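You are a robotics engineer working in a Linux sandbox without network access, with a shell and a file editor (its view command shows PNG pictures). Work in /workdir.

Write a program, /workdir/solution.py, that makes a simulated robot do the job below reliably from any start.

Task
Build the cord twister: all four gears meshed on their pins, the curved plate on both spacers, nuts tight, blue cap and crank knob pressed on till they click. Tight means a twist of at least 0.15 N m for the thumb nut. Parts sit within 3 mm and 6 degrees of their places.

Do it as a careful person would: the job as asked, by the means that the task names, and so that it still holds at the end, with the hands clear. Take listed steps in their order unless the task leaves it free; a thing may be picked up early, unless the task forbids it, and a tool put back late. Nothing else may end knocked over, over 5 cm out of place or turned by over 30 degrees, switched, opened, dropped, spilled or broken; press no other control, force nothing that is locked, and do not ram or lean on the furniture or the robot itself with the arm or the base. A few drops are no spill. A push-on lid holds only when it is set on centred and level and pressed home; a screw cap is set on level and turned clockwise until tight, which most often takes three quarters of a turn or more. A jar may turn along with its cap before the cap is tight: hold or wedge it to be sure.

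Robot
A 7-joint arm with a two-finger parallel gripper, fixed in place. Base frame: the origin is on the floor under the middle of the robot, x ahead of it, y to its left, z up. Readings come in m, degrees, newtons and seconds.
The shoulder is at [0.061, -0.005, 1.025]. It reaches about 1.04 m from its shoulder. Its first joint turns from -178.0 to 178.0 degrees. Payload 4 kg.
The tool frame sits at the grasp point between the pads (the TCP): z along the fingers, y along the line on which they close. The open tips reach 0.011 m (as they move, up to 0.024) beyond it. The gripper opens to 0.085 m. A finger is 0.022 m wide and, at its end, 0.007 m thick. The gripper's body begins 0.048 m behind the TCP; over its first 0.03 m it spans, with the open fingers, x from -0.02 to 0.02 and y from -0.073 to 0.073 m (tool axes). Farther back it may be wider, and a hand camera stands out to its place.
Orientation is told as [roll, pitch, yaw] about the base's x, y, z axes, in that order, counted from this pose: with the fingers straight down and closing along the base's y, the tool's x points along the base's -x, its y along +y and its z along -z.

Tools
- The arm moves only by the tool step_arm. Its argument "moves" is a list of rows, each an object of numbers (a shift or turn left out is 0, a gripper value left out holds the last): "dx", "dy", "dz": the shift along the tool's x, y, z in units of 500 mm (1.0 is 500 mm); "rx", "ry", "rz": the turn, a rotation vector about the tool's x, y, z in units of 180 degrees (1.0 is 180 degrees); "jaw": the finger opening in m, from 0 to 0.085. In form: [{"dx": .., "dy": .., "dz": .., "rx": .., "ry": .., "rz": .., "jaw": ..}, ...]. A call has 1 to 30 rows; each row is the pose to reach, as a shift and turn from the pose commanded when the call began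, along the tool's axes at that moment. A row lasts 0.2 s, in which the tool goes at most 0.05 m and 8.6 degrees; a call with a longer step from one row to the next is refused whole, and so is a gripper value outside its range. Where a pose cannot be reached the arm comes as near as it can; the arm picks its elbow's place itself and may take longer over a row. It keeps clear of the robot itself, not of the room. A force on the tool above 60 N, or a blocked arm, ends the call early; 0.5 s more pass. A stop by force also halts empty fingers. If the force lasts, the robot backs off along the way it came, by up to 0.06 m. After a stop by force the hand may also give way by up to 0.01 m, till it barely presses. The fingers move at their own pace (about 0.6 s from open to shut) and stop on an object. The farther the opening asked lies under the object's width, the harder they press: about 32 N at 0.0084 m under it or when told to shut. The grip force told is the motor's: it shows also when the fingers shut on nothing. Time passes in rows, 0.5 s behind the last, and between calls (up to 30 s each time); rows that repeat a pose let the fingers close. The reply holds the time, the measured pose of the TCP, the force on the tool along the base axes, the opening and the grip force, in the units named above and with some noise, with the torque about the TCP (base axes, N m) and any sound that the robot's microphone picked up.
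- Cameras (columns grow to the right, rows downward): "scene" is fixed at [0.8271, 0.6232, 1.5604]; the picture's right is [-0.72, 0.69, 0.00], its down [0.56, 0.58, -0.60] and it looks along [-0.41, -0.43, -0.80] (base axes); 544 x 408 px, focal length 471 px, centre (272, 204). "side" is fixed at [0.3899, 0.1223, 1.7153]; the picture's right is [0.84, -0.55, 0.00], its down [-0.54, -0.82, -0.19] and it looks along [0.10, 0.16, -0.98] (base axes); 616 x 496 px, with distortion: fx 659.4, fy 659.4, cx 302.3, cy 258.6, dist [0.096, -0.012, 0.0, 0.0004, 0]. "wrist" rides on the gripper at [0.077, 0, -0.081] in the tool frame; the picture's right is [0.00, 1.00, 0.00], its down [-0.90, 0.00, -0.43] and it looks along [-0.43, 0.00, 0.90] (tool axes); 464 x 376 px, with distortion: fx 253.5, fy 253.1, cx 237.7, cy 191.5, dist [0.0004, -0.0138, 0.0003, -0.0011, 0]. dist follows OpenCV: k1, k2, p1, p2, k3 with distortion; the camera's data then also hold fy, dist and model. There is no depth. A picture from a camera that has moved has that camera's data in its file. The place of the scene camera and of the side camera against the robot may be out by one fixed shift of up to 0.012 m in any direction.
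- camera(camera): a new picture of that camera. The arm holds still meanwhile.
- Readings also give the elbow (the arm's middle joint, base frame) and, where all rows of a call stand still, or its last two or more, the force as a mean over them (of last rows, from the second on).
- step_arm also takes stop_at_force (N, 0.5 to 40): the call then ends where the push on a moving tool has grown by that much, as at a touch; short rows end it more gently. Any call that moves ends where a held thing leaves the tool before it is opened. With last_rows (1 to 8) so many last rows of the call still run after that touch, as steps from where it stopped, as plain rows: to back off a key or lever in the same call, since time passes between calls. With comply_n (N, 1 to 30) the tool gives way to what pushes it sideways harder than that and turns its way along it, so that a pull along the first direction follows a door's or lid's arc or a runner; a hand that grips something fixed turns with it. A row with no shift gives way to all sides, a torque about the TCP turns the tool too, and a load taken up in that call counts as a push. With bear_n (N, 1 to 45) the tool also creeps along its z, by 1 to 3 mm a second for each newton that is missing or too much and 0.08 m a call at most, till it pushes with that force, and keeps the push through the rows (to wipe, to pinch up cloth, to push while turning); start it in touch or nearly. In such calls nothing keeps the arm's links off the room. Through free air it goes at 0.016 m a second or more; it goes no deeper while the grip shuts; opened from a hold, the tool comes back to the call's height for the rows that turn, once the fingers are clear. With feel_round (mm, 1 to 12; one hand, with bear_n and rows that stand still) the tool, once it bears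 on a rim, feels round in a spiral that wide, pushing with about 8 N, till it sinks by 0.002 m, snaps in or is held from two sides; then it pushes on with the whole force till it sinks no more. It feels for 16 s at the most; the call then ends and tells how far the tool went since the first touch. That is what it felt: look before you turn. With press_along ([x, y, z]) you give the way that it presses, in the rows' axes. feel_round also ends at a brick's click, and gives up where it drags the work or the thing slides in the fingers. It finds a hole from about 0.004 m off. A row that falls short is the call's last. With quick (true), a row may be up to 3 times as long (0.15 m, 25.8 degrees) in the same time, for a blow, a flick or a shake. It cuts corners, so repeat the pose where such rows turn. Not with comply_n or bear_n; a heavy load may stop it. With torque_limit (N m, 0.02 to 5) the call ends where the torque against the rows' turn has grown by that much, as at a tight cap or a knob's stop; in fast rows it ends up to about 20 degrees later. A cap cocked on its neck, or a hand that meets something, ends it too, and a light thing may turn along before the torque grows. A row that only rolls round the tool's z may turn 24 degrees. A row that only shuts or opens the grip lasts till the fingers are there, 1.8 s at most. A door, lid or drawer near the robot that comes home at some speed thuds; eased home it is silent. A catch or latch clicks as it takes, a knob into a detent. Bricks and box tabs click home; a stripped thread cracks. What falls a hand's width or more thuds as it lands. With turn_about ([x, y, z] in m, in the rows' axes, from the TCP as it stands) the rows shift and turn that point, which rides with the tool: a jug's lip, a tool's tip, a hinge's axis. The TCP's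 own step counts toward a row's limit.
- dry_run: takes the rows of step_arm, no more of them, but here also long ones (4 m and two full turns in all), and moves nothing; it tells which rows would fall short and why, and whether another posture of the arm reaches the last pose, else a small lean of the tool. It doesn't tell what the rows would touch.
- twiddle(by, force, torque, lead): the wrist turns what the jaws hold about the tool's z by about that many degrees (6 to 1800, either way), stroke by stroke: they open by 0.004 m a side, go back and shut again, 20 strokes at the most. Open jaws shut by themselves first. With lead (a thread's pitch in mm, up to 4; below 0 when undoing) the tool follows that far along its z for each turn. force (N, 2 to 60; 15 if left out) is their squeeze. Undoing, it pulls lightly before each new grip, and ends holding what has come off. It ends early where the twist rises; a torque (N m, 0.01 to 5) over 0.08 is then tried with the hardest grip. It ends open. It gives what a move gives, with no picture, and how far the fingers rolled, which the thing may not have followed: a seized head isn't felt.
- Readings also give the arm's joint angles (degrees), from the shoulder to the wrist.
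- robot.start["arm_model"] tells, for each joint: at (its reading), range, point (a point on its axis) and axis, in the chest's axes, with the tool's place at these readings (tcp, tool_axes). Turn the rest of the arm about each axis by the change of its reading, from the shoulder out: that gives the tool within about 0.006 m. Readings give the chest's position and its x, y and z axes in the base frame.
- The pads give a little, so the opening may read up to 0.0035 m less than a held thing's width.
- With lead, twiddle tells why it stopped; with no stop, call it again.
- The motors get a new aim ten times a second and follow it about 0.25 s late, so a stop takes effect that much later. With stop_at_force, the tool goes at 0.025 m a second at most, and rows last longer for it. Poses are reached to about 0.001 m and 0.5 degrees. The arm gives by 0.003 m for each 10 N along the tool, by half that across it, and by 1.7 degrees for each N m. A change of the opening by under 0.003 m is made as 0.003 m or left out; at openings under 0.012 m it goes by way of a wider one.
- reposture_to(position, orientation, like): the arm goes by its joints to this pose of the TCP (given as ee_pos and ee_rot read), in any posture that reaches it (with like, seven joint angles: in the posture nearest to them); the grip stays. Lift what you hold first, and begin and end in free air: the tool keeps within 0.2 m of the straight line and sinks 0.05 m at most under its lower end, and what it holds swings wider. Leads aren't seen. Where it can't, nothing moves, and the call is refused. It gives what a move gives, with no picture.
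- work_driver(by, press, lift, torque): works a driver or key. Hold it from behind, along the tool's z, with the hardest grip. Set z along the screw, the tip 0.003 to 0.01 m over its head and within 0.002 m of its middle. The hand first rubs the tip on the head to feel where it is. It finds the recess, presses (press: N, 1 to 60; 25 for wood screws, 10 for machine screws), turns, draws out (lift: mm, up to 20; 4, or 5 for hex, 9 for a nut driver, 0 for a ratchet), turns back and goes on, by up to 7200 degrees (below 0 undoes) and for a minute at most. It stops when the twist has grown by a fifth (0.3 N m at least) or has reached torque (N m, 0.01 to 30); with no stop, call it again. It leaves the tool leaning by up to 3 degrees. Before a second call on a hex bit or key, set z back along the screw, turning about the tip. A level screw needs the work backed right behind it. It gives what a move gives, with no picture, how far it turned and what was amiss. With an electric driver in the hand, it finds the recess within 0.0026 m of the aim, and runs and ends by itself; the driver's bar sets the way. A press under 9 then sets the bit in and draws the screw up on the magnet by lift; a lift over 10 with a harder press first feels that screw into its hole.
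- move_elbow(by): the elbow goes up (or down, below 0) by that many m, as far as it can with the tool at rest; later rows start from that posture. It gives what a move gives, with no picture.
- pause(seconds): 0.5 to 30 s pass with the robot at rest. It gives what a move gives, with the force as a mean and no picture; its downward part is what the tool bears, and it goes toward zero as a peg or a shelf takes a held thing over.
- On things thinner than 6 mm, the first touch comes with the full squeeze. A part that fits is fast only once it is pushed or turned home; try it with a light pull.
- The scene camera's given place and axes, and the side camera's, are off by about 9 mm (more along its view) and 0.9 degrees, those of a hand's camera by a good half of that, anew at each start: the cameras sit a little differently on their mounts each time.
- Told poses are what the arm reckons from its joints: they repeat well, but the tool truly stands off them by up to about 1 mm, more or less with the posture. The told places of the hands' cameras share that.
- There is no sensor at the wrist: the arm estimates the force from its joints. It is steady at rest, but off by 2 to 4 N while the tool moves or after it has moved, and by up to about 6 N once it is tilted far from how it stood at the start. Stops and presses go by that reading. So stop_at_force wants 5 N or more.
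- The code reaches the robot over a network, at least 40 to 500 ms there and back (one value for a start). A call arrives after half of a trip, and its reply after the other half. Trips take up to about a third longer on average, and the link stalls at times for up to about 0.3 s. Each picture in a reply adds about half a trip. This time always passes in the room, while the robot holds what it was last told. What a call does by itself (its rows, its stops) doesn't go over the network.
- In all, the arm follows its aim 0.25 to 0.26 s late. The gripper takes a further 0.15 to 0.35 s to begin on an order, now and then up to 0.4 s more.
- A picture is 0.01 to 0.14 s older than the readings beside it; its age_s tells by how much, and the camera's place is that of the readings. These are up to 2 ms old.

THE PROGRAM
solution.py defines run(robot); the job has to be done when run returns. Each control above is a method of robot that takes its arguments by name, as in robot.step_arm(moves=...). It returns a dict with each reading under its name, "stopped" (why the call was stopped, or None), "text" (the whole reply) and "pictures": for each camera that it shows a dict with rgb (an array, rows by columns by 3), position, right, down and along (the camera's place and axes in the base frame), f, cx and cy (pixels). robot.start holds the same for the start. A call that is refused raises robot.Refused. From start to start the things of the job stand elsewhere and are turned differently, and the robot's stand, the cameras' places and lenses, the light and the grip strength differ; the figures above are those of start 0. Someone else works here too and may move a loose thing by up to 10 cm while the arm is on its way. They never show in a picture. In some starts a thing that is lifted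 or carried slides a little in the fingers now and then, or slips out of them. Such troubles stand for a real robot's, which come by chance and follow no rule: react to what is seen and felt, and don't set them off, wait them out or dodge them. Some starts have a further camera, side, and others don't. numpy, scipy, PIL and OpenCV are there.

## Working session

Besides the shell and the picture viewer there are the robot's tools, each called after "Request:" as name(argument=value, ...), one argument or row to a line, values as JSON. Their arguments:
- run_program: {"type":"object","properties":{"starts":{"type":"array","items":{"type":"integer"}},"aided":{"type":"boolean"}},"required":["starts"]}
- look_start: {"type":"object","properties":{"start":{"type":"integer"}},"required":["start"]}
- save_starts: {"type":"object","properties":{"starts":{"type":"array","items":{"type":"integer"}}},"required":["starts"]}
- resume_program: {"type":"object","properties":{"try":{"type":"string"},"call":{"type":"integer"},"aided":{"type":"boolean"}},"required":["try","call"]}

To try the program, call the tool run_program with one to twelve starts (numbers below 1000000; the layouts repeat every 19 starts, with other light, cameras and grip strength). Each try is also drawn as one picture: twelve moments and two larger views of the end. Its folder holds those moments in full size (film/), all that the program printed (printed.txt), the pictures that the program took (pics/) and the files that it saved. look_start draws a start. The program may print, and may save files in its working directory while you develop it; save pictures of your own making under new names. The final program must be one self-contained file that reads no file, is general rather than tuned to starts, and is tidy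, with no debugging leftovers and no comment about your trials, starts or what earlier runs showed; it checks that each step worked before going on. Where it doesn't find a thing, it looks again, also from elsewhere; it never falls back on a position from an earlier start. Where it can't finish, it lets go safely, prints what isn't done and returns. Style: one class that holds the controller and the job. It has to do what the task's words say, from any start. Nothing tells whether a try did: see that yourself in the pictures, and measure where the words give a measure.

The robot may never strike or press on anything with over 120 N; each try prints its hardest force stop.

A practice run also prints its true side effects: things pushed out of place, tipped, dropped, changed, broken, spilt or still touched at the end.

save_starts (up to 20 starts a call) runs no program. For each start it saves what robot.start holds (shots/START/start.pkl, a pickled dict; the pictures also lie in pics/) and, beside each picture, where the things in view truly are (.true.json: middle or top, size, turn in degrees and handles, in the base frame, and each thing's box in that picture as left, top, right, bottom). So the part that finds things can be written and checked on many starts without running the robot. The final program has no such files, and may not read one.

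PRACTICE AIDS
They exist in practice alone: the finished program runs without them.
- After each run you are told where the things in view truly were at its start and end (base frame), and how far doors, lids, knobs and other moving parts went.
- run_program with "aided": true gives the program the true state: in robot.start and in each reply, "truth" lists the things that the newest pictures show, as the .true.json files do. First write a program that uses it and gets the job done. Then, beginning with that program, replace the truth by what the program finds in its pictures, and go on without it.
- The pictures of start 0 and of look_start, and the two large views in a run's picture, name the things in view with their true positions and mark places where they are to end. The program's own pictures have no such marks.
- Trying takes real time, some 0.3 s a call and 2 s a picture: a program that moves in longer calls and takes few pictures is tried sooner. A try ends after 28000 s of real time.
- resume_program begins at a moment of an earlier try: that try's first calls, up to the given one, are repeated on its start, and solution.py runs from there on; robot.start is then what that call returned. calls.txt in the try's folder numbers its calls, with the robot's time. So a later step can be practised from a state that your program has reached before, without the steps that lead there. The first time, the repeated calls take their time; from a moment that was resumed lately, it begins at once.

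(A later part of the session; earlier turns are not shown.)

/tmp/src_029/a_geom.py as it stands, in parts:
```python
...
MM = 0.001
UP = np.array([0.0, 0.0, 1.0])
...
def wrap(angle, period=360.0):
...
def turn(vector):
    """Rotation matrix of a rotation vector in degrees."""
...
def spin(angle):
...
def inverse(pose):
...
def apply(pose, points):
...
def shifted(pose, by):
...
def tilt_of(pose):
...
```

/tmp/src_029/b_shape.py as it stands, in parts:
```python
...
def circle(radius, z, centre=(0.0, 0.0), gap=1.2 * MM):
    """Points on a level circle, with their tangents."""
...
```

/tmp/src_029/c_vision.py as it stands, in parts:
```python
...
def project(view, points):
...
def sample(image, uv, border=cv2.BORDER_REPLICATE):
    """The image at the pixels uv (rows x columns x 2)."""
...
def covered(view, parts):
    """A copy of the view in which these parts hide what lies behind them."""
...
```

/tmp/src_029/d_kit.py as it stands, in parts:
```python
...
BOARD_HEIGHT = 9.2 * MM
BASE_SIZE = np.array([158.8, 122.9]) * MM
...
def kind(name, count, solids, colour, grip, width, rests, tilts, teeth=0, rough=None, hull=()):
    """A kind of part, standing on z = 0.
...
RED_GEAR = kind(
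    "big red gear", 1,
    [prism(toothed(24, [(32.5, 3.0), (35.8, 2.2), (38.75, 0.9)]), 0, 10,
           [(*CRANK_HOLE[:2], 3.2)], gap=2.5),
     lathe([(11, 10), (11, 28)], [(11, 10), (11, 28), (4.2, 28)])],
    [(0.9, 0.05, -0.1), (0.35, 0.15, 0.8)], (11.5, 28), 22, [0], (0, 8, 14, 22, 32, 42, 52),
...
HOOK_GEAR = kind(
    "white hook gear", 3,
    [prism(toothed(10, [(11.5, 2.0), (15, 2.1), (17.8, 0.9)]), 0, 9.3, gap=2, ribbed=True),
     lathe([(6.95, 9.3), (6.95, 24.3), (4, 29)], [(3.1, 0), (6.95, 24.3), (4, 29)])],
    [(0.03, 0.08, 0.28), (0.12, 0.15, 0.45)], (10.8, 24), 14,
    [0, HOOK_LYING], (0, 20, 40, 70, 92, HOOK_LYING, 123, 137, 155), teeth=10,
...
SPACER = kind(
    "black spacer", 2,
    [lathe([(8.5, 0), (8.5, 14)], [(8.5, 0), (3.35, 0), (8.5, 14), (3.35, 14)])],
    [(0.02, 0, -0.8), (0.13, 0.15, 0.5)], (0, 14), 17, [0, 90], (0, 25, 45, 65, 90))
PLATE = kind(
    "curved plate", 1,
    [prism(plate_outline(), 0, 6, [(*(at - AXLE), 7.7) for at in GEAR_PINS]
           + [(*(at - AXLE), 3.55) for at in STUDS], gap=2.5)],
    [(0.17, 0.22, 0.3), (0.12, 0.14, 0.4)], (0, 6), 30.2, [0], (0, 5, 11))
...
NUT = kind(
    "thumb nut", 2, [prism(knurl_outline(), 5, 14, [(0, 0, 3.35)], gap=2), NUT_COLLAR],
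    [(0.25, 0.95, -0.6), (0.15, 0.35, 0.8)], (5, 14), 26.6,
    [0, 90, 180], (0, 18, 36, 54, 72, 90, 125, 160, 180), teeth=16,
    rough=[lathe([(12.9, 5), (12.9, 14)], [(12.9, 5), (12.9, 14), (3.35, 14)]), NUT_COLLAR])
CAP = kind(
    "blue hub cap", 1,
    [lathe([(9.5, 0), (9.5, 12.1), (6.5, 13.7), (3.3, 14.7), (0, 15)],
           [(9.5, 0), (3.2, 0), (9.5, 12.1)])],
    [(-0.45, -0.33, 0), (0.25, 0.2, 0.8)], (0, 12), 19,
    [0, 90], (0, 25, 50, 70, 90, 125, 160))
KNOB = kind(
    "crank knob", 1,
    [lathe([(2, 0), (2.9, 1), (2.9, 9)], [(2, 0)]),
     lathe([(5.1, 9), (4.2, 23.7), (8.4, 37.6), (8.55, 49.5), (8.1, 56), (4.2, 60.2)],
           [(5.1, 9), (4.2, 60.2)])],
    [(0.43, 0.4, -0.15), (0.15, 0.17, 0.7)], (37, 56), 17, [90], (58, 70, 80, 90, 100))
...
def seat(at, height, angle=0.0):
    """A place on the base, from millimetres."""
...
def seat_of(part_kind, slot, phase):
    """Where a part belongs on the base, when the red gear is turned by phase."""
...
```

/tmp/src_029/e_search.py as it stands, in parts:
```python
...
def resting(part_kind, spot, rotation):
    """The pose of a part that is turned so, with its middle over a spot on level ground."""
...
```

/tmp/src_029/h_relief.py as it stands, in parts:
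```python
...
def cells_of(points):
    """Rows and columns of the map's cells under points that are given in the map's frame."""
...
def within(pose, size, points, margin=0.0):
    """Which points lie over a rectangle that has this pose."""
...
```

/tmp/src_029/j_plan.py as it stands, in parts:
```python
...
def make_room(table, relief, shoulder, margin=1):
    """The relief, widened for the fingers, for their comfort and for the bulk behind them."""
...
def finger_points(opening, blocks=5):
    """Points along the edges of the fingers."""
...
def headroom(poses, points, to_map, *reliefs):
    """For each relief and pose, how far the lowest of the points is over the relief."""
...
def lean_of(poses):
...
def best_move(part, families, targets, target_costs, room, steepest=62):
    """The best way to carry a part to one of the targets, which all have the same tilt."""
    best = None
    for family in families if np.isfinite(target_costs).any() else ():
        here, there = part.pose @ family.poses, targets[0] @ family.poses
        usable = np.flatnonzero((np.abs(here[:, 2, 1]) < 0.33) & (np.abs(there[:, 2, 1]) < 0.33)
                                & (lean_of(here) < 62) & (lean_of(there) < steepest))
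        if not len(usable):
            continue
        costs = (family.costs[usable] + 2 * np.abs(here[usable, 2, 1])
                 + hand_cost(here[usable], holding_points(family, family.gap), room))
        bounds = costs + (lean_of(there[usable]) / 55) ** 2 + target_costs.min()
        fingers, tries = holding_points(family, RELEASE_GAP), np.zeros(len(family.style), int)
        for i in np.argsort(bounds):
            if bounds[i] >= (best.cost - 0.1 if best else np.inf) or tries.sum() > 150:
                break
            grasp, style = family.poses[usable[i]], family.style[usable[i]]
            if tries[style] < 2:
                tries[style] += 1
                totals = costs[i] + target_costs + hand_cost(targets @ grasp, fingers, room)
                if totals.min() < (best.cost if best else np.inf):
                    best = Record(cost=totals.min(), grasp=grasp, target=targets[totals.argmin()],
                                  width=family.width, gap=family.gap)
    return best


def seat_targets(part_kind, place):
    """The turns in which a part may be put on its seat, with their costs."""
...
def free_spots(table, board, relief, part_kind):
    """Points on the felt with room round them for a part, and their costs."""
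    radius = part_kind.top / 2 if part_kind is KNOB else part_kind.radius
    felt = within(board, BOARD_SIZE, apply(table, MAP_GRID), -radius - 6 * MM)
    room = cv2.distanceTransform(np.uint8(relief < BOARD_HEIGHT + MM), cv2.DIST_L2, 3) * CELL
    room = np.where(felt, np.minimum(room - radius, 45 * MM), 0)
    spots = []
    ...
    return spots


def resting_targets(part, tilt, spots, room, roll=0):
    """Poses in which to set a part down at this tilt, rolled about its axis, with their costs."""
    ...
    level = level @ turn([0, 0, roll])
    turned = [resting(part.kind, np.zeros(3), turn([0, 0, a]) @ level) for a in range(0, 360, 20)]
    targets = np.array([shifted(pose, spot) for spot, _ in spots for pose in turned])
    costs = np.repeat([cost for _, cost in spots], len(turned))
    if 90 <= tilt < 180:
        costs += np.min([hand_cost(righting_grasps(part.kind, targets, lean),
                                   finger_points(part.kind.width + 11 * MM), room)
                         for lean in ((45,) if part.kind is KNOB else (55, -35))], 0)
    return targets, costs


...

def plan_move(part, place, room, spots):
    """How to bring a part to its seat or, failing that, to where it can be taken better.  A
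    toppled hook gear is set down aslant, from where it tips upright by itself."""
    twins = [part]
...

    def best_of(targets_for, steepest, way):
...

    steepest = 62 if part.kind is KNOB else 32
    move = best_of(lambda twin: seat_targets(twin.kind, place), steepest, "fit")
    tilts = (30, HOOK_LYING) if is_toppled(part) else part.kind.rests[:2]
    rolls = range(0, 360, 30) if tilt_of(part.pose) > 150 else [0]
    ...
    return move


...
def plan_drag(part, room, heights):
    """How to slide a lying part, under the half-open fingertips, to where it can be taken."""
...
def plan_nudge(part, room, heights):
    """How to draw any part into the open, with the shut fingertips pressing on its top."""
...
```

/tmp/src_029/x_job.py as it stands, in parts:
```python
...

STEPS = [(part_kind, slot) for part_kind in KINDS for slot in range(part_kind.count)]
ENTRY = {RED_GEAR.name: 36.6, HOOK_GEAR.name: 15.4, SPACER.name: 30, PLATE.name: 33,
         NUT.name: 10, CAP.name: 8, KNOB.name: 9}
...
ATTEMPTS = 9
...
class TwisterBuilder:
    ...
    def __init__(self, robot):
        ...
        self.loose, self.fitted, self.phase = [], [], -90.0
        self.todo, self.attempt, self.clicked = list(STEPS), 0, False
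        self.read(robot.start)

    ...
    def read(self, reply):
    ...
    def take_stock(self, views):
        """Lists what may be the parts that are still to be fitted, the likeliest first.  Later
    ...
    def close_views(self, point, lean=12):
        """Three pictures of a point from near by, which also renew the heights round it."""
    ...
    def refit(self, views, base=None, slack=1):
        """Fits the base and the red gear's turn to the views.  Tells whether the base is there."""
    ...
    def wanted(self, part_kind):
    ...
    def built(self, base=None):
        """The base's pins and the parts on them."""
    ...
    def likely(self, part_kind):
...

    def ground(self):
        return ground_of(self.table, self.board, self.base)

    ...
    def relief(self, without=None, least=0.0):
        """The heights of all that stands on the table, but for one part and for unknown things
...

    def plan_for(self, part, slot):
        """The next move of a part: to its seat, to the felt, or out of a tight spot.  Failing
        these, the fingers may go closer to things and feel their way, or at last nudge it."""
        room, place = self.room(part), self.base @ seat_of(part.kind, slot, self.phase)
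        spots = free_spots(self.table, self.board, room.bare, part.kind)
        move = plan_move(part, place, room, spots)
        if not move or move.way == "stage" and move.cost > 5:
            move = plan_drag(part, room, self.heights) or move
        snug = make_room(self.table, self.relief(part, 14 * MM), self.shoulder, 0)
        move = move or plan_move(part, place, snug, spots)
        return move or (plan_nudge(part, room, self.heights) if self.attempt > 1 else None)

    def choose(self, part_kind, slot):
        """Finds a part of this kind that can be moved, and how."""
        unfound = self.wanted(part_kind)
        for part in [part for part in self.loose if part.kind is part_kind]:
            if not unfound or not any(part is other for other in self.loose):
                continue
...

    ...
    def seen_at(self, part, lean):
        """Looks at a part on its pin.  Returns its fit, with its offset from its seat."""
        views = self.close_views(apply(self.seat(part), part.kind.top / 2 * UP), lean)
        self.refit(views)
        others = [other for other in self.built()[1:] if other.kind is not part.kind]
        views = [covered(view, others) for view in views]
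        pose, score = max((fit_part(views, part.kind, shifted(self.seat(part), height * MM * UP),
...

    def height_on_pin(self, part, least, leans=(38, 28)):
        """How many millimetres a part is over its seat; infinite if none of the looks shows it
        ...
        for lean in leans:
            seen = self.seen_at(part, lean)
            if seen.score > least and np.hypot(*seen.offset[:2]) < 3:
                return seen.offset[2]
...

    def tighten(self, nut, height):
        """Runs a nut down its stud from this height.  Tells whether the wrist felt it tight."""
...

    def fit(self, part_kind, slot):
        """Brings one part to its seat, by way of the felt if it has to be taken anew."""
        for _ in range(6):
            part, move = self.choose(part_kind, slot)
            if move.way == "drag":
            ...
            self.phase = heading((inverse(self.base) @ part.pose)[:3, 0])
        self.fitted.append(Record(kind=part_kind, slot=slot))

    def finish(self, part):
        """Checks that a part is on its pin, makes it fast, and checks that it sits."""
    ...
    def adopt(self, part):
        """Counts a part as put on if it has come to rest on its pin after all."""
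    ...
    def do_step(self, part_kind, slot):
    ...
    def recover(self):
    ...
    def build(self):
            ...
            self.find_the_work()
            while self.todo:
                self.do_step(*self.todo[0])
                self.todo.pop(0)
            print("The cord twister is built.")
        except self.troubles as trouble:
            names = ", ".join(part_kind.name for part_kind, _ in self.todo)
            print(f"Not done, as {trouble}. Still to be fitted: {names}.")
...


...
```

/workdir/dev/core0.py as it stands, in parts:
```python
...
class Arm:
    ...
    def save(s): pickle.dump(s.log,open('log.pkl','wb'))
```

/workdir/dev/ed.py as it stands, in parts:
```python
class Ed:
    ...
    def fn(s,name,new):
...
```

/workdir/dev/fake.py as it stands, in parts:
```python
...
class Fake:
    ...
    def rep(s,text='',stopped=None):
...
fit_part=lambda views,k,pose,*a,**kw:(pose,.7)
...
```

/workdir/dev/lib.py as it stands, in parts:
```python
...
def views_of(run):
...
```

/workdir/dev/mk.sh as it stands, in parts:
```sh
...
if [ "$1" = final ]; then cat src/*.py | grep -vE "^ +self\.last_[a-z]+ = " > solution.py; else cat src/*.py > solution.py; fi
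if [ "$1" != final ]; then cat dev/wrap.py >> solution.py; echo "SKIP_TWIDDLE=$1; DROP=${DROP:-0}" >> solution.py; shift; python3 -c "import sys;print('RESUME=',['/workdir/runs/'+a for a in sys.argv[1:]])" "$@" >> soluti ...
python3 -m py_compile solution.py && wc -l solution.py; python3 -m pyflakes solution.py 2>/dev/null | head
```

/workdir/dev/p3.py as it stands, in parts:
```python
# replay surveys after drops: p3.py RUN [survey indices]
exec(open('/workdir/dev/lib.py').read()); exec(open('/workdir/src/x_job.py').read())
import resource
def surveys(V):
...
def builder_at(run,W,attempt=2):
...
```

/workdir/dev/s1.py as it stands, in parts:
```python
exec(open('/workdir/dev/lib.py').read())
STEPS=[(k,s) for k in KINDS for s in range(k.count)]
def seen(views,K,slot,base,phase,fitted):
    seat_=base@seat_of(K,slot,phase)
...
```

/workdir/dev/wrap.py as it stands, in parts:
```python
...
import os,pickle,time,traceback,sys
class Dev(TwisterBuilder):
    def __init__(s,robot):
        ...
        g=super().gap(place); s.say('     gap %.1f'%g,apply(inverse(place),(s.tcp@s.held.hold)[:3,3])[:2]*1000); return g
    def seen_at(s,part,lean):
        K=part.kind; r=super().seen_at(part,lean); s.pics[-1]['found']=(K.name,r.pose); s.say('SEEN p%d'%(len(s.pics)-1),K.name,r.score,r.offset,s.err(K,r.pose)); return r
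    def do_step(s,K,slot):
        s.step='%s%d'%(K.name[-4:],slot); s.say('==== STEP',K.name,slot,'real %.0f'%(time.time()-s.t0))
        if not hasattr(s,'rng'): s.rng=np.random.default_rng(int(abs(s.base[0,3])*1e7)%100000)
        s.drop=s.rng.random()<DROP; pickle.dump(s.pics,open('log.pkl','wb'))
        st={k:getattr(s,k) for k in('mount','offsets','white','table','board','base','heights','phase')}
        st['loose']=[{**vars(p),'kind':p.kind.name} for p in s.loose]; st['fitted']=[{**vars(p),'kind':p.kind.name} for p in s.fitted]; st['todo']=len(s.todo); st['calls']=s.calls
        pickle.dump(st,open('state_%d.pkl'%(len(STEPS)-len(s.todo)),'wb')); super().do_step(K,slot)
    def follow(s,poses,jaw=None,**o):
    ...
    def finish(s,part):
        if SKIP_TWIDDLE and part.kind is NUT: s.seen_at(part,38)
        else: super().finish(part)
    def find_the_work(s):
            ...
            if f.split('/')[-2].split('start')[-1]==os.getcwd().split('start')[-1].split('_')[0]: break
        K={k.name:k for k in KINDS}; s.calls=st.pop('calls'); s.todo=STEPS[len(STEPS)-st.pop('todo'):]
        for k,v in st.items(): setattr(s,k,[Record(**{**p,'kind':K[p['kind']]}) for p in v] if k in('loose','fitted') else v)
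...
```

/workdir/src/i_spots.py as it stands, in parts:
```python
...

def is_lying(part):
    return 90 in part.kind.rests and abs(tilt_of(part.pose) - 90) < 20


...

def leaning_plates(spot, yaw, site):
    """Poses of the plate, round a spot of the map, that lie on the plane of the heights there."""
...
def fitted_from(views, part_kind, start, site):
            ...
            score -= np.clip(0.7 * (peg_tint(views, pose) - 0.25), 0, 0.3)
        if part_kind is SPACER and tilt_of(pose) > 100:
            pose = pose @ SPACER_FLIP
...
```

```bash
cd /workdir; export OMP_NUM_THREADS=1; cat > /tmp/e1.py <<'EOF'
exec(open('/workdir/dev/ed.py').read())
with Ed('src/d_kit.py') as e:
    e.rep("    [0, 90], (0, 25, 50, 70, 90, 125, 160))","    [0, 90, 180], (0, 25, 50, 70, 90, 125, 155, 180))")
with Ed('src/i_spots.py') as e:
    e.rep('''def leaning_plates(''','''def dome_shade(views, cap):
    """How much darker than the rest the darkest place is, where this pose has the cap's dome.
    A cap that is upside down shows its hole there."""
    dome = apply(cap, CAP.skin[CAP.skin[:, 2] > 13 * MM])
    blues = [sample(view.rgb, project(view, dome)[None])[0, :, 2] + 10 for view in views]
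    return np.median([np.log(np.percentile(blue, 80) / np.percentile(blue, 8)) for blue in blues])


def leaning_plates(''')
    e.rep('''        if part_kind is SPACER and tilt_of(pose) > 100:''','''        if part_kind is CAP and tilt_of(pose) < 60:
            score -= np.clip(dome_shade(views, pose) - 0.7, 0, 0.3)
        if part_kind is SPACER and tilt_of(pose) > 100:''')
with Ed('src/j_plan.py') as e:
    e.rep('''    radius = part_kind.top / 2 if part_kind is KNOB else part_kind.radius
''','''    radius = part_kind.top / 2 if part_kind is KNOB else min(part_kind.radius, 40 * MM)
''')
    e.rep('''    turned = [resting(part.kind, np.zeros(3), turn([0, 0, a]) @ level) for a in range(0, 360, 20)]
    targets = np.array([shifted(pose, spot) for spot, _ in spots for pose in turned])
    costs = np.repeat([cost for _, cost in spots], len(turned))
''','''    pose = resting(part.kind, np.zeros(3), level)
    pose = shifted(pose, apply(pose, part.kind.skin).mean(0) * [-1, -1, 0])
    turned = [spin(a) @ pose for a in range(0, 360, 20)]
    targets = np.array([shifted(pose, spot) for spot, _ in spots for pose in turned])
    gaps, = headroom(targets, part.kind.skin[::5], room.to_map, room.loose)
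    costs = np.where(gaps > -MM, np.repeat([cost for _, cost in spots], len(turned)), np.inf)
''')
    e.rep('''def plan_move(part, place, room, spots):
    """How to bring a part to its seat or, failing that, to where it can be taken better.  A
    toppled hook gear is set down aslant, from where it tips upright by itself."""''','''def plan_move(part, place, room, spots, risk):
    """How to bring a part to its seat, which costs risk more, or else to where it can be taken
    better.  A toppled hook gear is set down aslant, from where it tips upright by itself."""''')
    e.rep('''    move = best_of(lambda twin: seat_targets(twin.kind, place), steepest, "fit")
''','''    seats, costs = seat_targets(part.kind, place)
    move = best_of(lambda twin: (seats, costs + risk), steepest, "fit")
''')
with Ed('src/x_job.py') as e:
    e.rep('''STEPS = [(part_kind, slot) for part_kind in KINDS for slot in range(part_kind.count)]
''','')
    e.rep('''        self.todo, self.attempt, self.clicked = list(STEPS), 0, False
''','''        self.todo = [Record(kind=part_kind, slot=slot, failures=0)
                     for part_kind in KINDS for slot in range(part_kind.count)]
        self.attempt, self.clicked = 0, False
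''')
    e.rep('''    def ground(self):
''','''    def is_on_base(self, part):
        return within(self.base, BASE_SIZE, apply(part.pose, part.kind.core)).mean() > 0.2

    def ground(self):
''')
    e.fn('plan_for','''    def plan_for(self, part, slot):
        """The next move of a part: to its seat, to the felt, or out of a tight spot.  Failing
        these, the fingers may go closer to things and feel their way, or at last nudge it.
        A plate that lies on the base may catch a hook, so it goes by way of the felt."""
        room, place = self.room(part), self.base @ seat_of(part.kind, slot, self.phase)
        spots = free_spots(self.table, self.board, room.bare, part.kind)
        risk = 10 * (part.kind is PLATE and self.is_on_base(part))
        move = plan_move(part, place, room, spots, risk)
        if not move or move.way == "stage" and move.cost > 5:
            move = plan_drag(part, room, self.heights) or move
        snug = make_room(self.table, self.relief(part, 14 * MM), self.shoulder, 0)
        move = move or plan_move(part, place, snug, spots, risk)
        return move or (plan_nudge(part, room, self.heights) if self.attempt > 1 else None)
''')
    e.rep('''        """Finds a part of this kind that can be moved, and how."""
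        unfound = self.wanted(part_kind)
        for part in [part for part in self.loose if part.kind is part_kind]:
''','''        """Finds a part of this kind that can be moved, and how; first one that is in the way."""
        unfound = self.wanted(part_kind)
        parts = [part for part in self.loose if part.kind is part_kind]
        parts[:unfound] = sorted(parts[:unfound], key=lambda part: not self.is_on_base(part))
        for part in parts:
''')
    e.fn('seen_at','''    def seen_in(self, views, part):
        """The fit of a part on its pin to the views, with its offset from its seat."""
        others = [other for other in self.built()[1:] if other.kind is not part.kind]
        views = [covered(view, others) for view in views]
        pose, score = max((fit_part(views, part.kind, shifted(self.seat(part), height * MM * UP),
                                    (1, 1, 2, 4, 4, 10)) for height in (0, 2, 4, 6, 8)),
                          key=lambda fit: fit[1])
        return Record(kind=part.kind, pose=pose, score=score,
                      offset=(inverse(self.seat(part)) @ pose)[:3, 3] / MM)
''')
    e.rep('''            seen = self.seen_at(part, lean)
''','''            views = self.close_views(apply(self.seat(part), part.kind.top / 2 * UP), lean)
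            self.refit(views)
            seen = self.seen_in(views, part)
''')
    e.rep('''    def tighten(self''','''    def inspect(self, *kinds):
        """Checks that the parts of these kinds are still on their pins.  Those that no look
        shows there go back on the list of steps."""
        missing = [part for part in self.fitted if any(part.kind is other for other in kinds)]
        for lean in (38, 25, 12):
            views = self.close_views(apply(self.base, 20 * MM * UP), lean)
            self.refit(views)
            missing = [part for part in missing if self.seen_in(views, part).score < 0.36]
            if not missing:
                return
        self.fitted = [part for part in self.fitted if not is_among(part, missing)]
        self.todo = missing + self.todo
        raise RuntimeError(f"the {missing[0].kind.name} is no longer on its pin")

    def tighten(self''')
    e.rep('''    def fit(self, part_kind, slot):
        """Brings one part to its seat, by way of the felt if it has to be taken anew."""
        for _ in range(6):
''','''    def fit(self, step):
        """Brings one part to its seat, by way of the felt if it has to be taken anew."""
        part_kind, slot = step.kind, step.slot
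        for _ in range(6):
            if part_kind is PLATE and self.attempt:
                if not any(map(self.is_on_base, self.likely(PLATE))):
                    self.inspect(HOOK_GEAR)
''')
    e.rep("        self.fitted.append(Record(kind=part_kind, slot=slot))\n","        self.fitted.append(step)\n")
    e.fn('do_step','''    def do_step(self, step, again):
        """Puts a part on its pin, unless it is there already, and makes it fast."""
        if again:
            self.recover()
        if again and not is_among(step, self.fitted):
            self.adopt(step)
        if not is_among(step, self.fitted):
            self.fit(step)
        self.finish(step)

    def work(self):
        again = False
        while self.todo:
            step = self.todo[0]
            self.attempt = step.failures
            try:
                self.do_step(step, again)
                self.todo, self.clicked, again = self.todo[1:], False, False
            except self.troubles as trouble:
                print(f"{step.kind.name}: {trouble}")
                step.failures, again = step.failures + 1, True
            if step.failures == ATTEMPTS:
                raise RuntimeError(f"the {step.kind.name} couldn't be fitted")
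''')
    e.rep('''            while self.todo:
                self.do_step(*self.todo[0])
                self.todo.pop(0)
''','''            self.work()
            self.inspect(RED_GEAR, HOOK_GEAR, PLATE, NUT, CAP, KNOB)
''')
    e.rep("part_kind.name for part_kind, _ in self.todo","step.kind.name for step in self.todo")
    e.rep("if not unfound or not any(part is other for other in self.loose):","if not unfound or not is_among(part, self.loose):")
    e.rep("if any(part.kind is other for other in kinds)]","if is_among(part.kind, kinds)]")
EOF
python3 /tmp/e1.py; cat src/a_geom.py | sed -n 1,50p; cat dev/fake.py; cat dev/p3.py
```

```text
"""Builds the cord twister from its loose parts.

The parts are found with the wrist camera by fitting their known shapes to the edges in its
pictures.  Each one is set upright if need be, taken from above, and put on its pin by feel.
Lengths are in metres and angles in degrees; shapes are written in millimetres.
"""
from itertools import product
from types import SimpleNamespace as Record

import cv2
import numpy as np
from scipy import ndimage
from scipy.spatial.transform import Rotation

MM = 0.001
UP = np.array([0.0, 0.0, 1.0])
TOOL_DOWN = np.diag([-1.0, 1.0, -1.0])


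# ---------------------------------------------------------------- frames

def unit(v):
    v = np.asarray(v, float)
    return v / np.maximum(np.linalg.norm(v, axis=-1, keepdims=True), 1e-12)


def wrap(angle, period=360.0):
    return (angle + period / 2) % period - period / 2


def turn(vector):
    """Rotation matrix of a rotation vector in degrees."""
    return cv2.Rodrigues(np.radians(np.asarray(vector, float)))[0]


def turn_vector(matrix):
    return Rotation.from_matrix(matrix[:3, :3]).as_rotvec(degrees=True)


def frame(position=(0, 0, 0), axes=None):
    pose = np.eye(4)
    pose[:3, 3] = position
    if axes is not None:
        pose[:3, :3] = axes
    return pose


def spin(angle):
    return frame(axes=turn([0, 0, angle]))

import sys,os,pickle
os.chdir('/workdir'); exec(open('dev/lib.py').read())
n=int(sys.argv[1]); FAULT=float(sys.argv[2]) if len(sys.argv)>2 else 0; d=mapped(n); L=load(SURVEYS[n]); rng=np.random.default_rng(n)
PARTS=[(r[0],r[6]) for r in pickle.load(open(f'dev/det_{n}.pkl','rb')) if np.linalg.norm(r[3])<15]
START=pickle.load(open(f'shots/{n}/start.pkl','rb')); START['pictures']={k:v for k,v in START['pictures'].items()}
exec(compile(open('solution.py').read(),'solution.py','exec')); os.makedirs('/tmp/f_start%d'%n,exist_ok=True); os.chdir('/tmp/f_start%d'%n)
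class Fake:
    class Refused(Exception): pass
    def __init__(s):
        s.start=START; s.T=frame(START['ee_pos'],Rotation.from_euler('xyz',START['ee_rot'],degrees=True).as_matrix()@TOOL_DOWN); s.w=.085; s.t=0
    def rep(s,text='',stopped=None):
        s.t+=.7
        return dict(t=s.t,ee_pos=s.T[:3,3].tolist(),ee_rot=Rotation.from_matrix(s.T[:3,:3]@TOOL_DOWN).as_euler('xyz',degrees=True).tolist(),force=[0,0,0],grip_width=s.w,text=text,stopped=stopped,**{'joint angles':postures(s.T[None],SH)[1][0].tolist()})
    def step_arm(s,moves,**k):
        assert 0<len(moves)<=30; T0=s.T; import json; json.dumps([moves,k])
        for m in moves:
            P=T0@frame([m[a]*.5 for a in('dx','dy','dz')],turn([m[a]*180 for a in('rx','ry','rz')])); e=inverse(s.T)@P
            assert np.linalg.norm(e[:3,3])<=.05 and np.linalg.norm(turn_vector(e))<=8.6,e
            s.T=P; s.t+=.2
            if 'jaw' in m:
                s.w=m['jaw']; f=sys._getframe()
                while f and f.f_code.co_name!='pick': f=f.f_back
                if s.w==0 and f: s.w=f.f_locals['move'].width
        return s.rep('heard: snap' if rng.random()<.15 else '','bump' if rng.random()<FAULT and s.t>60 else None)
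    def reposture_to(s,position,orientation,like):
        s.T=frame(position,Rotation.from_euler('xyz',orientation,degrees=True).as_matrix()@TOOL_DOWN); s.t+=4; return s.rep()
    def twiddle(s,**k): s.w=.038; return s.rep('stopped: the twist at the wrist rose to the torque asked for' if rng.random()<.4 else '')
    def pause(s,**k): return s.rep()
    def camera(s,camera):
        C=s.T@MOUNT; p=dict(L[3]['pic']); p.update(position=C[:3,3],right=C[:3,0],down=C[:3,1],along=C[:3,2]); return dict(pictures={camera:p})
spot_board=lambda v,sh:(d.table.copy(),.9); stereo_points=lambda *a:np.zeros((2000,3)); table_level=lambda p:d.table[2,3]
stereo_map=lambda a,b,t:d.H if sys._getframe(2).f_code.co_name!='close_views' and sys._getframe(1).f_code.co_name!='close_views' else d.H*np.nan
calibrate=lambda *a:(MOUNT,d.base,.6); find_board=lambda *a:d.board
_fe=fit_edges
def fit_edges(layout,values,sigma,reaches=(),prior=None):
    _fe(layout,values,sigma,(2,)); return np.array(values,float),np.full(len(layout(np.array(values,float))),.7)
refine_pose=lambda views,k,pose,*a,**kw:(pose,.7)
search_poses=lambda v,k,poses,sp:[(1,shifted(poses[0],-.003*UP))]
fit_part=lambda views,k,pose,*a,**kw:(pose,.7)
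def likely_spots(K,alike,rise,doubt,count):
    return [(.6,apply(inverse(d.table)@p,K.middle)*[1,1,0],np.eye(3)) for nm,p in PARTS if nm==K.name][-max(count-3-sys._getframe(1).f_locals['self'].attempt,0):] if count else []
def identify(views,K,spot,rot,site,slack):
    table=site.table
    f=sys._getframe(1)
    if f.f_code.co_name=='locate': return Record(kind=K,pose=f.f_locals['part'].pose,score=.8)
    return Record(kind=K,pose=min((p for nm,p in PARTS if nm==K.name),key=lambda p:np.linalg.norm(apply(p,K.middle)-apply(table,spot))),score=.8)
polished=lambda v,p,s:p
t=time.time(); run(Fake()); print('real',time.time()-t)
# replay surveys after drops: p3.py RUN [survey indices]
exec(open('/workdir/dev/lib.py').read()); exec(open('/workdir/src/x_job.py').read())
import resource
def surveys(V):
    S=[];cur=[]
    for v in V:
        if v.l['tag']=='sweep': cur.append(v)
        if len(cur)==13: S.append(cur); cur=[]
    return S
def builder_at(run,W,attempt=2):
    st=state_of(run,0); b=TwisterBuilder.__new__(TwisterBuilder); b.__dict__.update(vars(st)); b.shoulder=np.array([.06,0,1.025]); b.attempt=attempt; b.held=None
    l=W[-1].l; b.base,b.phase=l['base'],l['phase']; b.fitted=[Record(kind=KN[n],slot=s) for n,s in l['fitted']]
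    b.aligned=lambda v:(setattr(v,'white',b.white[cells_of(apply(inverse(b.table)@v.pose,.2*UP))[1]]),v)[1]
    b.heights=b.measure(W); b.refit(best_views(W,b.base[:3,3])); return b
def truths(W):
    T={}
    for v in W:
        for t in v.l['truth'] or []:
            if kind_of(t['name']) and 'centre' in t and not any(k[0]==t['name'] and np.linalg.norm(np.array(k[1])-t['centre'])<.006 for k in T): T[(t['name'],tuple(t['centre']))]=t
    return list(T.values())
def centre(p): return apply(p.pose,[0,.0254,.003] if p.kind is PLATE else [0,0,p.kind.top/2])
def report(b,W,plan=True):
    rec=[]; g=globals(); _ls=g['likely_spots']
    def ls(K,*a): S=_ls(K,*a); rec.append((K,S)); return S
    g['likely_spots']=ls; t0=time.time(); b.take_stock(W); g['likely_spots']=_ls; out=['%.0fs'%(time.time()-t0)]
    K=STEPS[len(b.fitted)][0]
    for t in truths(W):
        Q=kind_of(t['name']); c=np.array(t['centre'])
        if any(p.kind is Q and np.linalg.norm((centre(p)-c)[:2])<.004 for p in b.built()[1:]): continue
        L=[p for p in b.loose if p.kind is Q]; d=[np.linalg.norm(centre(p)-c) for p in L]; k=int(np.argmin(d)) if d else -1
        bad=k<0 or d[k]>.008 or k>=b.wanted(Q)
        if bad or Q is K:
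            S=[s for q,s in rec if q is Q][0]; ds=[np.linalg.norm((apply(b.table,s[1])-c)[:2]) for s in S] or [9]; j=int(np.argmin(ds))
            o='%s%s@%d,%d t%s rank%d d%.0f'%('!!'*int(bad),Q.name[-6:],*(apply(inverse(b.table),c)[:2]*1e3),t.get('tilt'),k,d[k]*1e3 if d else 0)+(' spot#%d m%.2f d%.0f'%(j,S[j][0],ds[j]*1e3) if S else '')
            if k>=0: o+=' s%.2f t%.0f'%(L[k].score,tilt_of(L[k].pose))
            if not bad and plan:
                m=b.plan_for(L[k],STEPS[len(b.fitted)][1]); o+=' => '+('%s c%.1f t%.0f %d>%d'%(m.way,m.cost,tilt_of(m.target),lean_of(m.start@m.grasp),lean_of(m.target@m.grasp)) if m else 'NOPLAN')
            out.append(o)
    return ' | '.join(out)
if __name__=='__main__':
    for a in sys.argv[1:]:
        run,*idx=a.split(':'); V=views_of(run); S=surveys(V)
        for i in map(int,idx) if idx else range(1,len(S)):
            b=builder_at(run,S[i]); print(run,i,report(b,S[i]),'rss',resource.getrusage(0).ru_maxrss//1024,flush=True)
        del V,S
```

```bash
cd /workdir; export OMP_NUM_THREADS=1; cat > /tmp/e2.py <<'EOF'
exec(open('/workdir/dev/ed.py').read())
with Ed('src/i_spots.py') as e:
    e.rep('''def is_lying(part):''','''def is_among(thing, things):
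    return any(thing is other for other in things)


def is_lying(part):''')
with Ed('dev/wrap.py') as e:
    e.rep("class Dev(TwisterBuilder):","STEPS=[(k,s) for k in KINDS for s in range(k.count)]\nclass Dev(TwisterBuilder):")
    e.rep('''    def seen_at(s,part,lean):
        K=part.kind; r=super().seen_at(part,lean);''','''    def seen_in(s,V,part):
        K=part.kind; r=super().seen_in(V,part);''')
    e.rep('''    def do_step(s,K,slot):
''','''    def do_step(s,step,again):
        K,slot=step.kind,step.slot
        if again: return super().do_step(step,again)
''')
    e.rep("super().do_step(K,slot)","super().do_step(step,again)")
    e.rep("s.seen_at(part,38)","s.height_on_pin(part,.4,[38])")
    e.rep("s.todo=STEPS[len(STEPS)-st.pop('todo'):]","s.todo=s.todo[-st.pop('todo'):]")
    e.rep("s.drop=s.rng.random()<DROP;","s.drop=s.rng.random()<min(DROP*{PLATE.name:2,CAP.name:2}.get(K.name,1),.9);")
with Ed('dev/p3.py') as e:
    e.rep("import resource\n","import resource\nSTEPS=[(k,s) for k in KINDS for s in range(k.count)]\n")
EOF
python3 /tmp/e2.py; dev/mk.sh 0; (python3 dev/fake.py 3 > /tmp/f3.txt 2>&1; python3 dev/fake.py 8 0.02 > /tmp/f8.txt 2>&1) & python3 dev/p3.py 029_start342:1:2; grep -c RECOVER runs/029_start344/log.txt; python3 dev/p3.py 029_start344:3:4:5; python3 dev/p3.py 029_start347:3:4:5; wait; tail -n 12 /tmp/f3.txt /tmp/f8.txt; rm -rf /tmp/f_start*/rgb
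```

```text
2518 solution.py
029_start342 1 36s | k gear@22,51 t115 rank1 d1 spot#0 m0.64 d14 s0.79 t115 => stage c3.2 t112 10>6 | k gear@62,-125 t27 rank0 d1 spot#1 m0.62 d6 s0.83 t26 => stage c1.0 t0 15>9 rss 1485
029_start342 2 37s | k gear@22,51 t115 rank1 d1 spot#1 m0.64 d14 s0.81 t115 => drag c1.9 t115 0>0 | k gear@-186,-41 t0 rank0 d1 spot#0 m0.69 d3 s0.81 t0 => stage c0.8 t0 0>0 rss 1533
12
029_start344 3 15s |  plate@-1,21 t3 rank0 d1 spot#0 m0.52 d23 s0.63 t0 => fit c11.4 t0 0>0 rss 1524
029_start344 4 13s | mb nut@160,33 t180 rank0 d0 spot#0 m0.86 d0 s0.81 t180 => stage c4.6 t90 30>60 | mb nut@254,-69 t48 rank1 d2 spot#1 m0.62 d5 s0.78 t50 => fit c1.8 t0 19>29 rss 1524
029_start344 5 8s | ub cap@23,-3 t153 rank0 d0 spot#0 m0.73 d4 s0.80 t155 => NOPLAN rss 1524
029_start347 3 15s |  plate@38,6 t29 rank0 d1 spot#0 m0.41 d25 s0.60 t29 => stage c5.4 t0 28>0 rss 1326
029_start347 4 15s | !!k gear@37,48 t40 rank-1 d0 |  plate@42,5 t22 rank0 d1 spot#0 m0.64 d22 s0.71 t23 => fit c13.2 t0 12>9 rss 1335
029_start347 5 14s | !!k gear@35,46 t27 rank-1 d0 |  plate@43,6 t22 rank0 d1 spot#0 m0.56 d29 s0.74 t23 => fit c13.6 t0 15>19 rss 1335
==> /tmp/f3.txt <==
The cord twister is built.
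real 16.381880044937134

==> /tmp/f8.txt <==
white hook gear: the hand was stopped on its way
white hook gear: the hand was stopped on its way
black spacer: the hand was stopped on its way
curved plate: the hand was stopped on its way
thumb nut: the hand was stopped on its way
blue hub cap: the hand was stopped on its way
blue hub cap: the hand was stopped on its way
crank knob: the hand was stopped on its way
crank knob: the hand was stopped on its way
The cord twister is built.
real 22.596860885620117
```

```bash
cd /workdir; export OMP_NUM_THREADS=1; cat > /tmp/e3.py <<'EOF'
exec(open('/workdir/dev/ed.py').read())
with Ed('src/j_plan.py') as e:
    e.rep("else part.kind.rests[:2]","else part.kind.rests")
    e.rep('''                         for lean in ((45,) if part.kind is KNOB else (55, -35))], 0)
    return targets, costs
''','''                         for lean in ((45,) if part.kind is KNOB else (55, -35))], 0)
    return targets, costs + 10 * (tilt == 180)
''')
EOF
python3 /tmp/e3.py; cat > dev/p6.py <<'EOF'
exec(open('/workdir/dev/p3.py').read().split("if __name__")[0])
from PIL import Image
ims=[]
for a in sys.argv[1:]:
    run,i=a.split(':'); V=views_of(run); W=surveys(V)[int(i)]; b=builder_at(run,W); b.take_stock(W); K=STEPS[len(b.fitted)][0]; p=b.likely(K)[0]
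    room=b.room(p); spots=free_spots(b.table,b.board,room.bare,K)
    im=cv2.applyColorMap(np.uint8(np.clip(room.bare/.06,0,1)*255),cv2.COLORMAP_JET)[...,::-1].copy()
    for s,c in spots: y,x=cells_of(apply(inverse(b.table),s)); cv2.circle(im,(int(x),int(y)),2,(255,255,255),-1)
    ims.append(im[::-1])
    if spots: T,C=resting_targets(p,0,spots,room); print(a,len(spots),np.isfinite(C).sum(),C.min())
    else: print(a,'no spots')
    m=b.plan_for(p,0); print(m and (m.way,m.cost,tilt_of(m.target)))
    del V,W
Image.fromarray(np.vstack(ims)).save('/workdir/v/a.png')
EOF
python3 dev/p6.py 029_start344:3 029_start347:4 029_start344:5
```

```text
029_start344:3 10 163 0.0
('fit', np.float64(11.40200040556576), np.float64(0.4025851855577321))
029_start347:4 10 172 0.0
('fit', np.float64(13.16336792392847), np.float64(0.2696828273307095))
029_start344:5 10 180 0.0
('stage', np.float64(14.781477764944745), np.float64(180.0))
```

View /workdir/v/a.png

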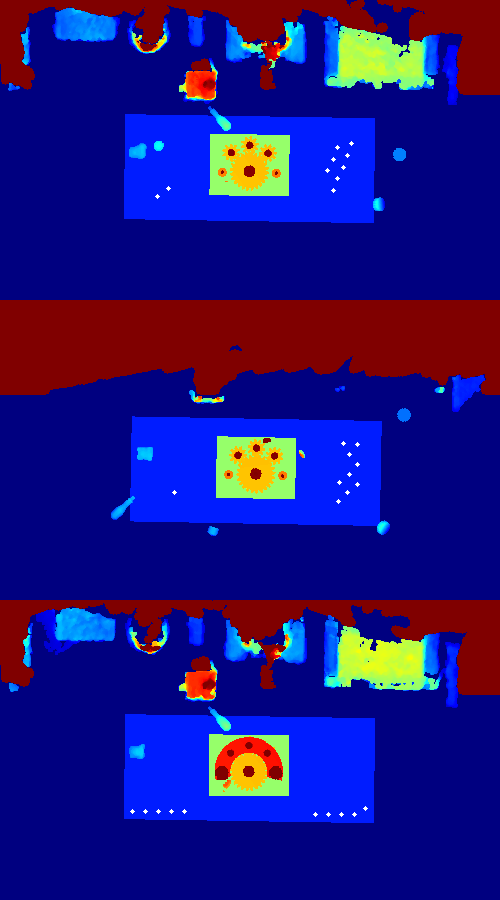

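```bash
cd /workdir; export OMP_NUM_THREADS=1; cat > /tmp/e4.py <<'EOF'
exec(open('/workdir/dev/ed.py').read())
with Ed('src/j_plan.py') as e:
    e.rep('''        usable = np.flatnonzero((np.abs(here[:, 2, 1]) < 0.33) & (np.abs(there[:, 2, 1]) < 0.33)
                                & (lean_of(here) < 62) & (lean_of(there) < steepest))
''','''        tips = finger_points(family.width, 1)
        lowest = (there[:, 2, :3] @ tips.T).min(1) + (room.to_map @ there)[:, 2, 3]
        usable = np.flatnonzero((np.abs(here[:, 2, 1]) < 0.33) & (np.abs(there[:, 2, 1]) < 0.33)
                                & (lean_of(here) < 62) & (lean_of(there) < steepest)
                                & (lowest > BOARD_HEIGHT + MM))
''')
EOF
python3 /tmp/e4.py; (python3 dev/p3.py 029_start344:3:4:5:6:7 > /tmp/a.txt 2>&1 &); python3 dev/p3.py 029_start347:3:4:5:6; sleep 20; cat /tmp/a.txt; cat dev/g2.py
```

```text
029_start347 3 15s |  plate@38,6 t29 rank0 d1 spot#0 m0.41 d25 s0.60 t29 => stage c5.4 t0 28>0 rss 1326
029_start347 4 15s | !!k gear@37,48 t40 rank-1 d0 |  plate@42,5 t22 rank0 d1 spot#0 m0.64 d22 s0.71 t23 => stage c4.5 t0 22>0 rss 1335
029_start347 5 15s | !!k gear@35,46 t27 rank-1 d0 |  plate@43,6 t22 rank0 d1 spot#0 m0.56 d29 s0.74 t23 => stage c4.4 t0 22>0 rss 1335
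029_start347 6 15s | !!k gear@35,46 t27 rank-1 d0 |  plate@43,6 t22 rank0 d3 spot#0 m0.58 d28 s0.74 t20 => stage c4.4 t0 1>19 | !!k gear@24,56 t123 rank-1 d0 | !!k gear@48,57 t0 rank-1 d0 rss 1335
029_start344 3 15s |  plate@-1,21 t3 rank0 d1 spot#0 m0.52 d23 s0.63 t0 => stage c3.3 t0 0>0 rss 1524
029_start344 4 13s | mb nut@160,33 t180 rank0 d0 spot#0 m0.86 d0 s0.81 t180 => stage c4.6 t90 30>60 | mb nut@254,-69 t48 rank1 d2 spot#1 m0.62 d5 s0.78 t50 => fit c1.8 t0 19>29 rss 1528
029_start344 5 8s | ub cap@23,-3 t153 rank0 d0 spot#0 m0.73 d4 s0.80 t155 => stage c14.8 t180 50>29 rss 1529
029_start344 6 9s | ub cap@130,-89 t180 rank0 d1 spot#0 m0.79 d1 s0.86 t180 => stage c3.4 t90 29>59 rss 1529
029_start344 7 8s | ub cap@130,-88 t180 rank0 d1 spot#0 m0.76 d2 s0.83 t180 => stage c3.9 t90 59>29 rss 1530
# regression of identify on recorded close views:  g2.py KIND run...
exec(open('/workdir/dev/lib.py').read())
K=[k for k in KINDS if k.name.endswith(sys.argv[1]) or sys.argv[1] in k.name][0]
for run in sys.argv[2:]:
    V=W=None; V=views_of(run); out=[]
    for i,v in enumerate(V):
        f=v.l.get('found')
        if not f or f[0]!=K.name or v.l['tag']!='close_views': continue
        T=[t for w in V[i-2:i+1] for t in w.l['truth'] or [] if t['name']==K.name]
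        if K is HOOK_GEAR: T=[t for t in T if not(abs(t['centre'][2]-.805)<.0025 and t['tilt']<3)]
        if not T: continue
        c=apply(f[1],[0,0,K.top/2]); t=min(T,key=lambda t:np.linalg.norm(c-t['centre']))
        if np.linalg.norm(c-t['centre'])>.055: continue
        k=len(v.l['fitted']); 
        try: st=state_of(run,k)
        except Exception: continue
        W=V[i-2:i+1]; layers=[stereo_map(a,b,st.table) for a,b in zip(W,W[1:])]
        H=merged_heights(layers+[st.heights]); base=v.l['base']
        built=[Record(kind=KN[n],pose=base@seat_of(KN[n],s,v.l['phase'])) for n,s in v.l['fitted']]
        site=Record(table=st.table,heights=H,ground=relief_of(st.table,built,ground_of(st.table,st.board,base)))
        spot=apply(inverse(st.table),apply(f[1],K.middle)); t0=time.time()
        p=polished(W,identify(W,K,spot,f[1][:3,:3],site,10*MM),site)
        e=(apply(p.pose,[0,0,K.top/2])-t['centre'])*1e3
        bad=abs(tilt_of(p.pose)-t['tilt'])>7 or np.linalg.norm(e)>5
        out.append('%sp%d %.2f t%.0f/%d e%.1f'%('!!' if bad else '',i,p.score,tilt_of(p.pose),t['tilt'],np.linalg.norm(e)))
    print(run,' | '.join(out),flush=True)
```

```bash
cd /workdir; export OMP_NUM_THREADS=1; sed -i "s|out.append('%sp%d %.2f t%.0f/%d e%.1f'%('!!' if bad else '',i,p.score,tilt_of(p.pose),t\['tilt'\],np.linalg.norm(e)))|out.append('%sp%d %.2f t%.0f/%d e%.1f'%('!!' if bad else '',i,p.score,tilt_of(p.pose),t['tilt'],np.linalg.norm(e))+(' sh%.2f'%dome_shade(W,p.pose) if K is CAP and tilt_of(p.pose)<60 else ''))|" dev/g2.py; ls runs | cut -c1-3 | uniq -c | tail -12; A=$(ls runs | grep -E "^02[589]"); B=$(ls runs | grep -E "^02[236]"); (timeout 560 python3 dev/g2.py cap $A > /tmp/a.txt 2>&1 &); timeout 560 python3 dev/g2.py cap $B | cut -c5- | sed 's/start//' | cut -c1-150; sleep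 10; cat /tmp/a.txt | cut -c5- | sed 's/start//'| cut -c1-150
```

```text
      1 019
      1 020
      1 021
      1 022
     12 023
     12 024
     12 025
     12 026
      1 027
     12 028
     12 029
      1 doc
209 
228 p110 0.88 t0/0 e0.2 sh0.33 | p116 0.61 t0/0 e1.0 sh0.58
229 p137 0.79 t0/0 e1.4 sh0.37 | p143 0.70 t0/0 e0.6 sh0.47
230 p127 0.83 t0/0 e0.4 sh0.52 | p144 0.77 t0/0 e0.2 sh0.50 | p150 0.67 t0/0 e0.8 sh0.58
231 p110 0.91 t0/0 e0.6 sh0.55 | p116 0.72 t0/0 e0.4 sh0.45
232 p160 0.81 t0/0 e1.4 sh0.55 | p166 0.66 t0/0 e0.7 sh0.59
233 p114 0.81 t90/90 e0.9 | p120 0.68 t0/0 e0.7 sh0.51
234 p132 0.94 t90/90 e2.1 | p137 0.72 t90/90 e0.6 | p143 0.74 t0/0 e1.1 sh0.42
235 p110 0.98 t0/0 e0.2 sh0.60 | p116 0.81 t0/1 e0.6 sh0.53
236 p110 0.98 t0/0 e1.0 sh0.62 | p116 0.73 t0/0 e0.7 sh0.56
238 p110 0.86 t0/0 e0.7 sh0.47 | p116 0.62 t0/0 e0.9 sh0.40
241 p115 0.84 t0/0 e1.0 sh0.53 | p121 0.71 t0/0 e1.2 sh0.56
244 p126 0.81 t7/0 e0.8 sh0.45 | p132 0.70 t0/0 e0.8 sh0.59
230 p110 0.75 t0/0 e0.6 sh0.55 | p116 0.64 t0/0 e0.5 sh0.55
241 p115 0.79 t0/0 e0.8 sh0.53 | p121 0.68 t0/0 e0.5 sh0.54
304 p110 0.78 t0/0 e1.2 sh0.30 | p116 0.67 t0/0 e0.9 sh0.47
318 
320 p127 0.88 t4/0 e1.7 sh0.62 | !!p133 0.64 t180/0 e2.3
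321 p110 0.87 t0/0 e0.8 sh0.60 | p133 0.79 t83/90 e2.3 | p158 0.86 t0/0 e1.0 sh0.59 | p164 0.74 t0/0 e0.3 sh0.64
322 p140 0.90 t0/0 e0.5 sh0.52 | p160 0.73 t0/0 e1.1 sh0.56 | p166 0.71 t0/0 e1.3 sh0.53
324 p140 0.93 t0/0 e1.4 sh0.58 | p146 0.66 t0/0 e1.6 sh0.56
337 p110 0.85 t0/0 e1.8 sh0.64 | p116 0.52 t0/0 e1.7 sh0.55
339 p154 0.89 t0/0 e1.5 sh0.69 | p160 0.68 t0/0 e1.5 sh0.60
356 p110 0.94 t0/0 e0.4 sh0.58 | p116 0.63 t0/0 e0.7 sh0.47
375 p126 0.86 t0/0 e0.7 sh0.61 | p132 0.59 t0/0 e0.9 sh0.54
301 p129 0.96 t0/0 e2.2 sh0.44 | p135 0.66 t0/0 e1.6 sh0.41
304 p110 0.86 t0/0 e0.8 sh0.26 | p116 0.67 t0/0 e0.7 sh0.43
312 p110 0.87 t0/0 e0.6 sh0.57 | p116 0.74 t0/0 e0.9 sh0.58
313 p110 0.87 t0/0 e0.4 sh0.36 | p116 0.75 t0/0 e1.4 sh0.48
314 p130 0.79 t0/0 e0.7 sh0.59 | p136 0.63 t0/0 e1.1 sh0.57
315 p114 0.84 t0/0 e1.4 sh0.38 | p120 0.69 t0/0 e1.5 sh0.41
316 p110 0.82 t0/0 e0.9 sh0.36 | p116 0.70 t0/0 e0.5 sh0.40
317 p139 0.86 t0/0 e0.7 sh0.38 | p145 0.69 t0/0 e0.9 sh0.56
318 p110 0.80 t0/0 e1.9 sh0.57 | p116 0.61 t0/0 e3.7 sh0.49
320 p110 0.88 t0/0 e1.6 sh0.65 | !!p116 0.66 t180/0 e2.5
323 p110 0.90 t0/0 e0.4 sh0.40 | p116 0.71 t0/0 e0.7 sh0.51
339 p129 0.79 t0/0 e1.1 sh0.66 | p135 0.51 t0/0 e0.9 sh0.62
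325 
326 p232 0.85 t0/0 e1.4 sh0.58 | p238 0.69 t0/0 e0.3 sh0.57
327 p207 0.82 t0/0 e0.8 sh0.56 | p213 0.59 t0/0 e0.9 sh0.65
328 
329 p164 1.02 t90/90 e1.1 | p169 0.84 t90/90 e1.5 | p175 0.71 t0/0 e1.2 sh0.50
eback (most recent call last):
le "/workdir/dev/g2.py", line 5, in <module>
V=W=None; V=views_of(run); out=[]
            ~~~~~~~~^^^^^
le "<string>", line 83, in views_of
le "<string>", line 42, in load
NotFoundError: [Errno 2] No such file or directory: '/workdir/runs/028_330/log.pkl'
```

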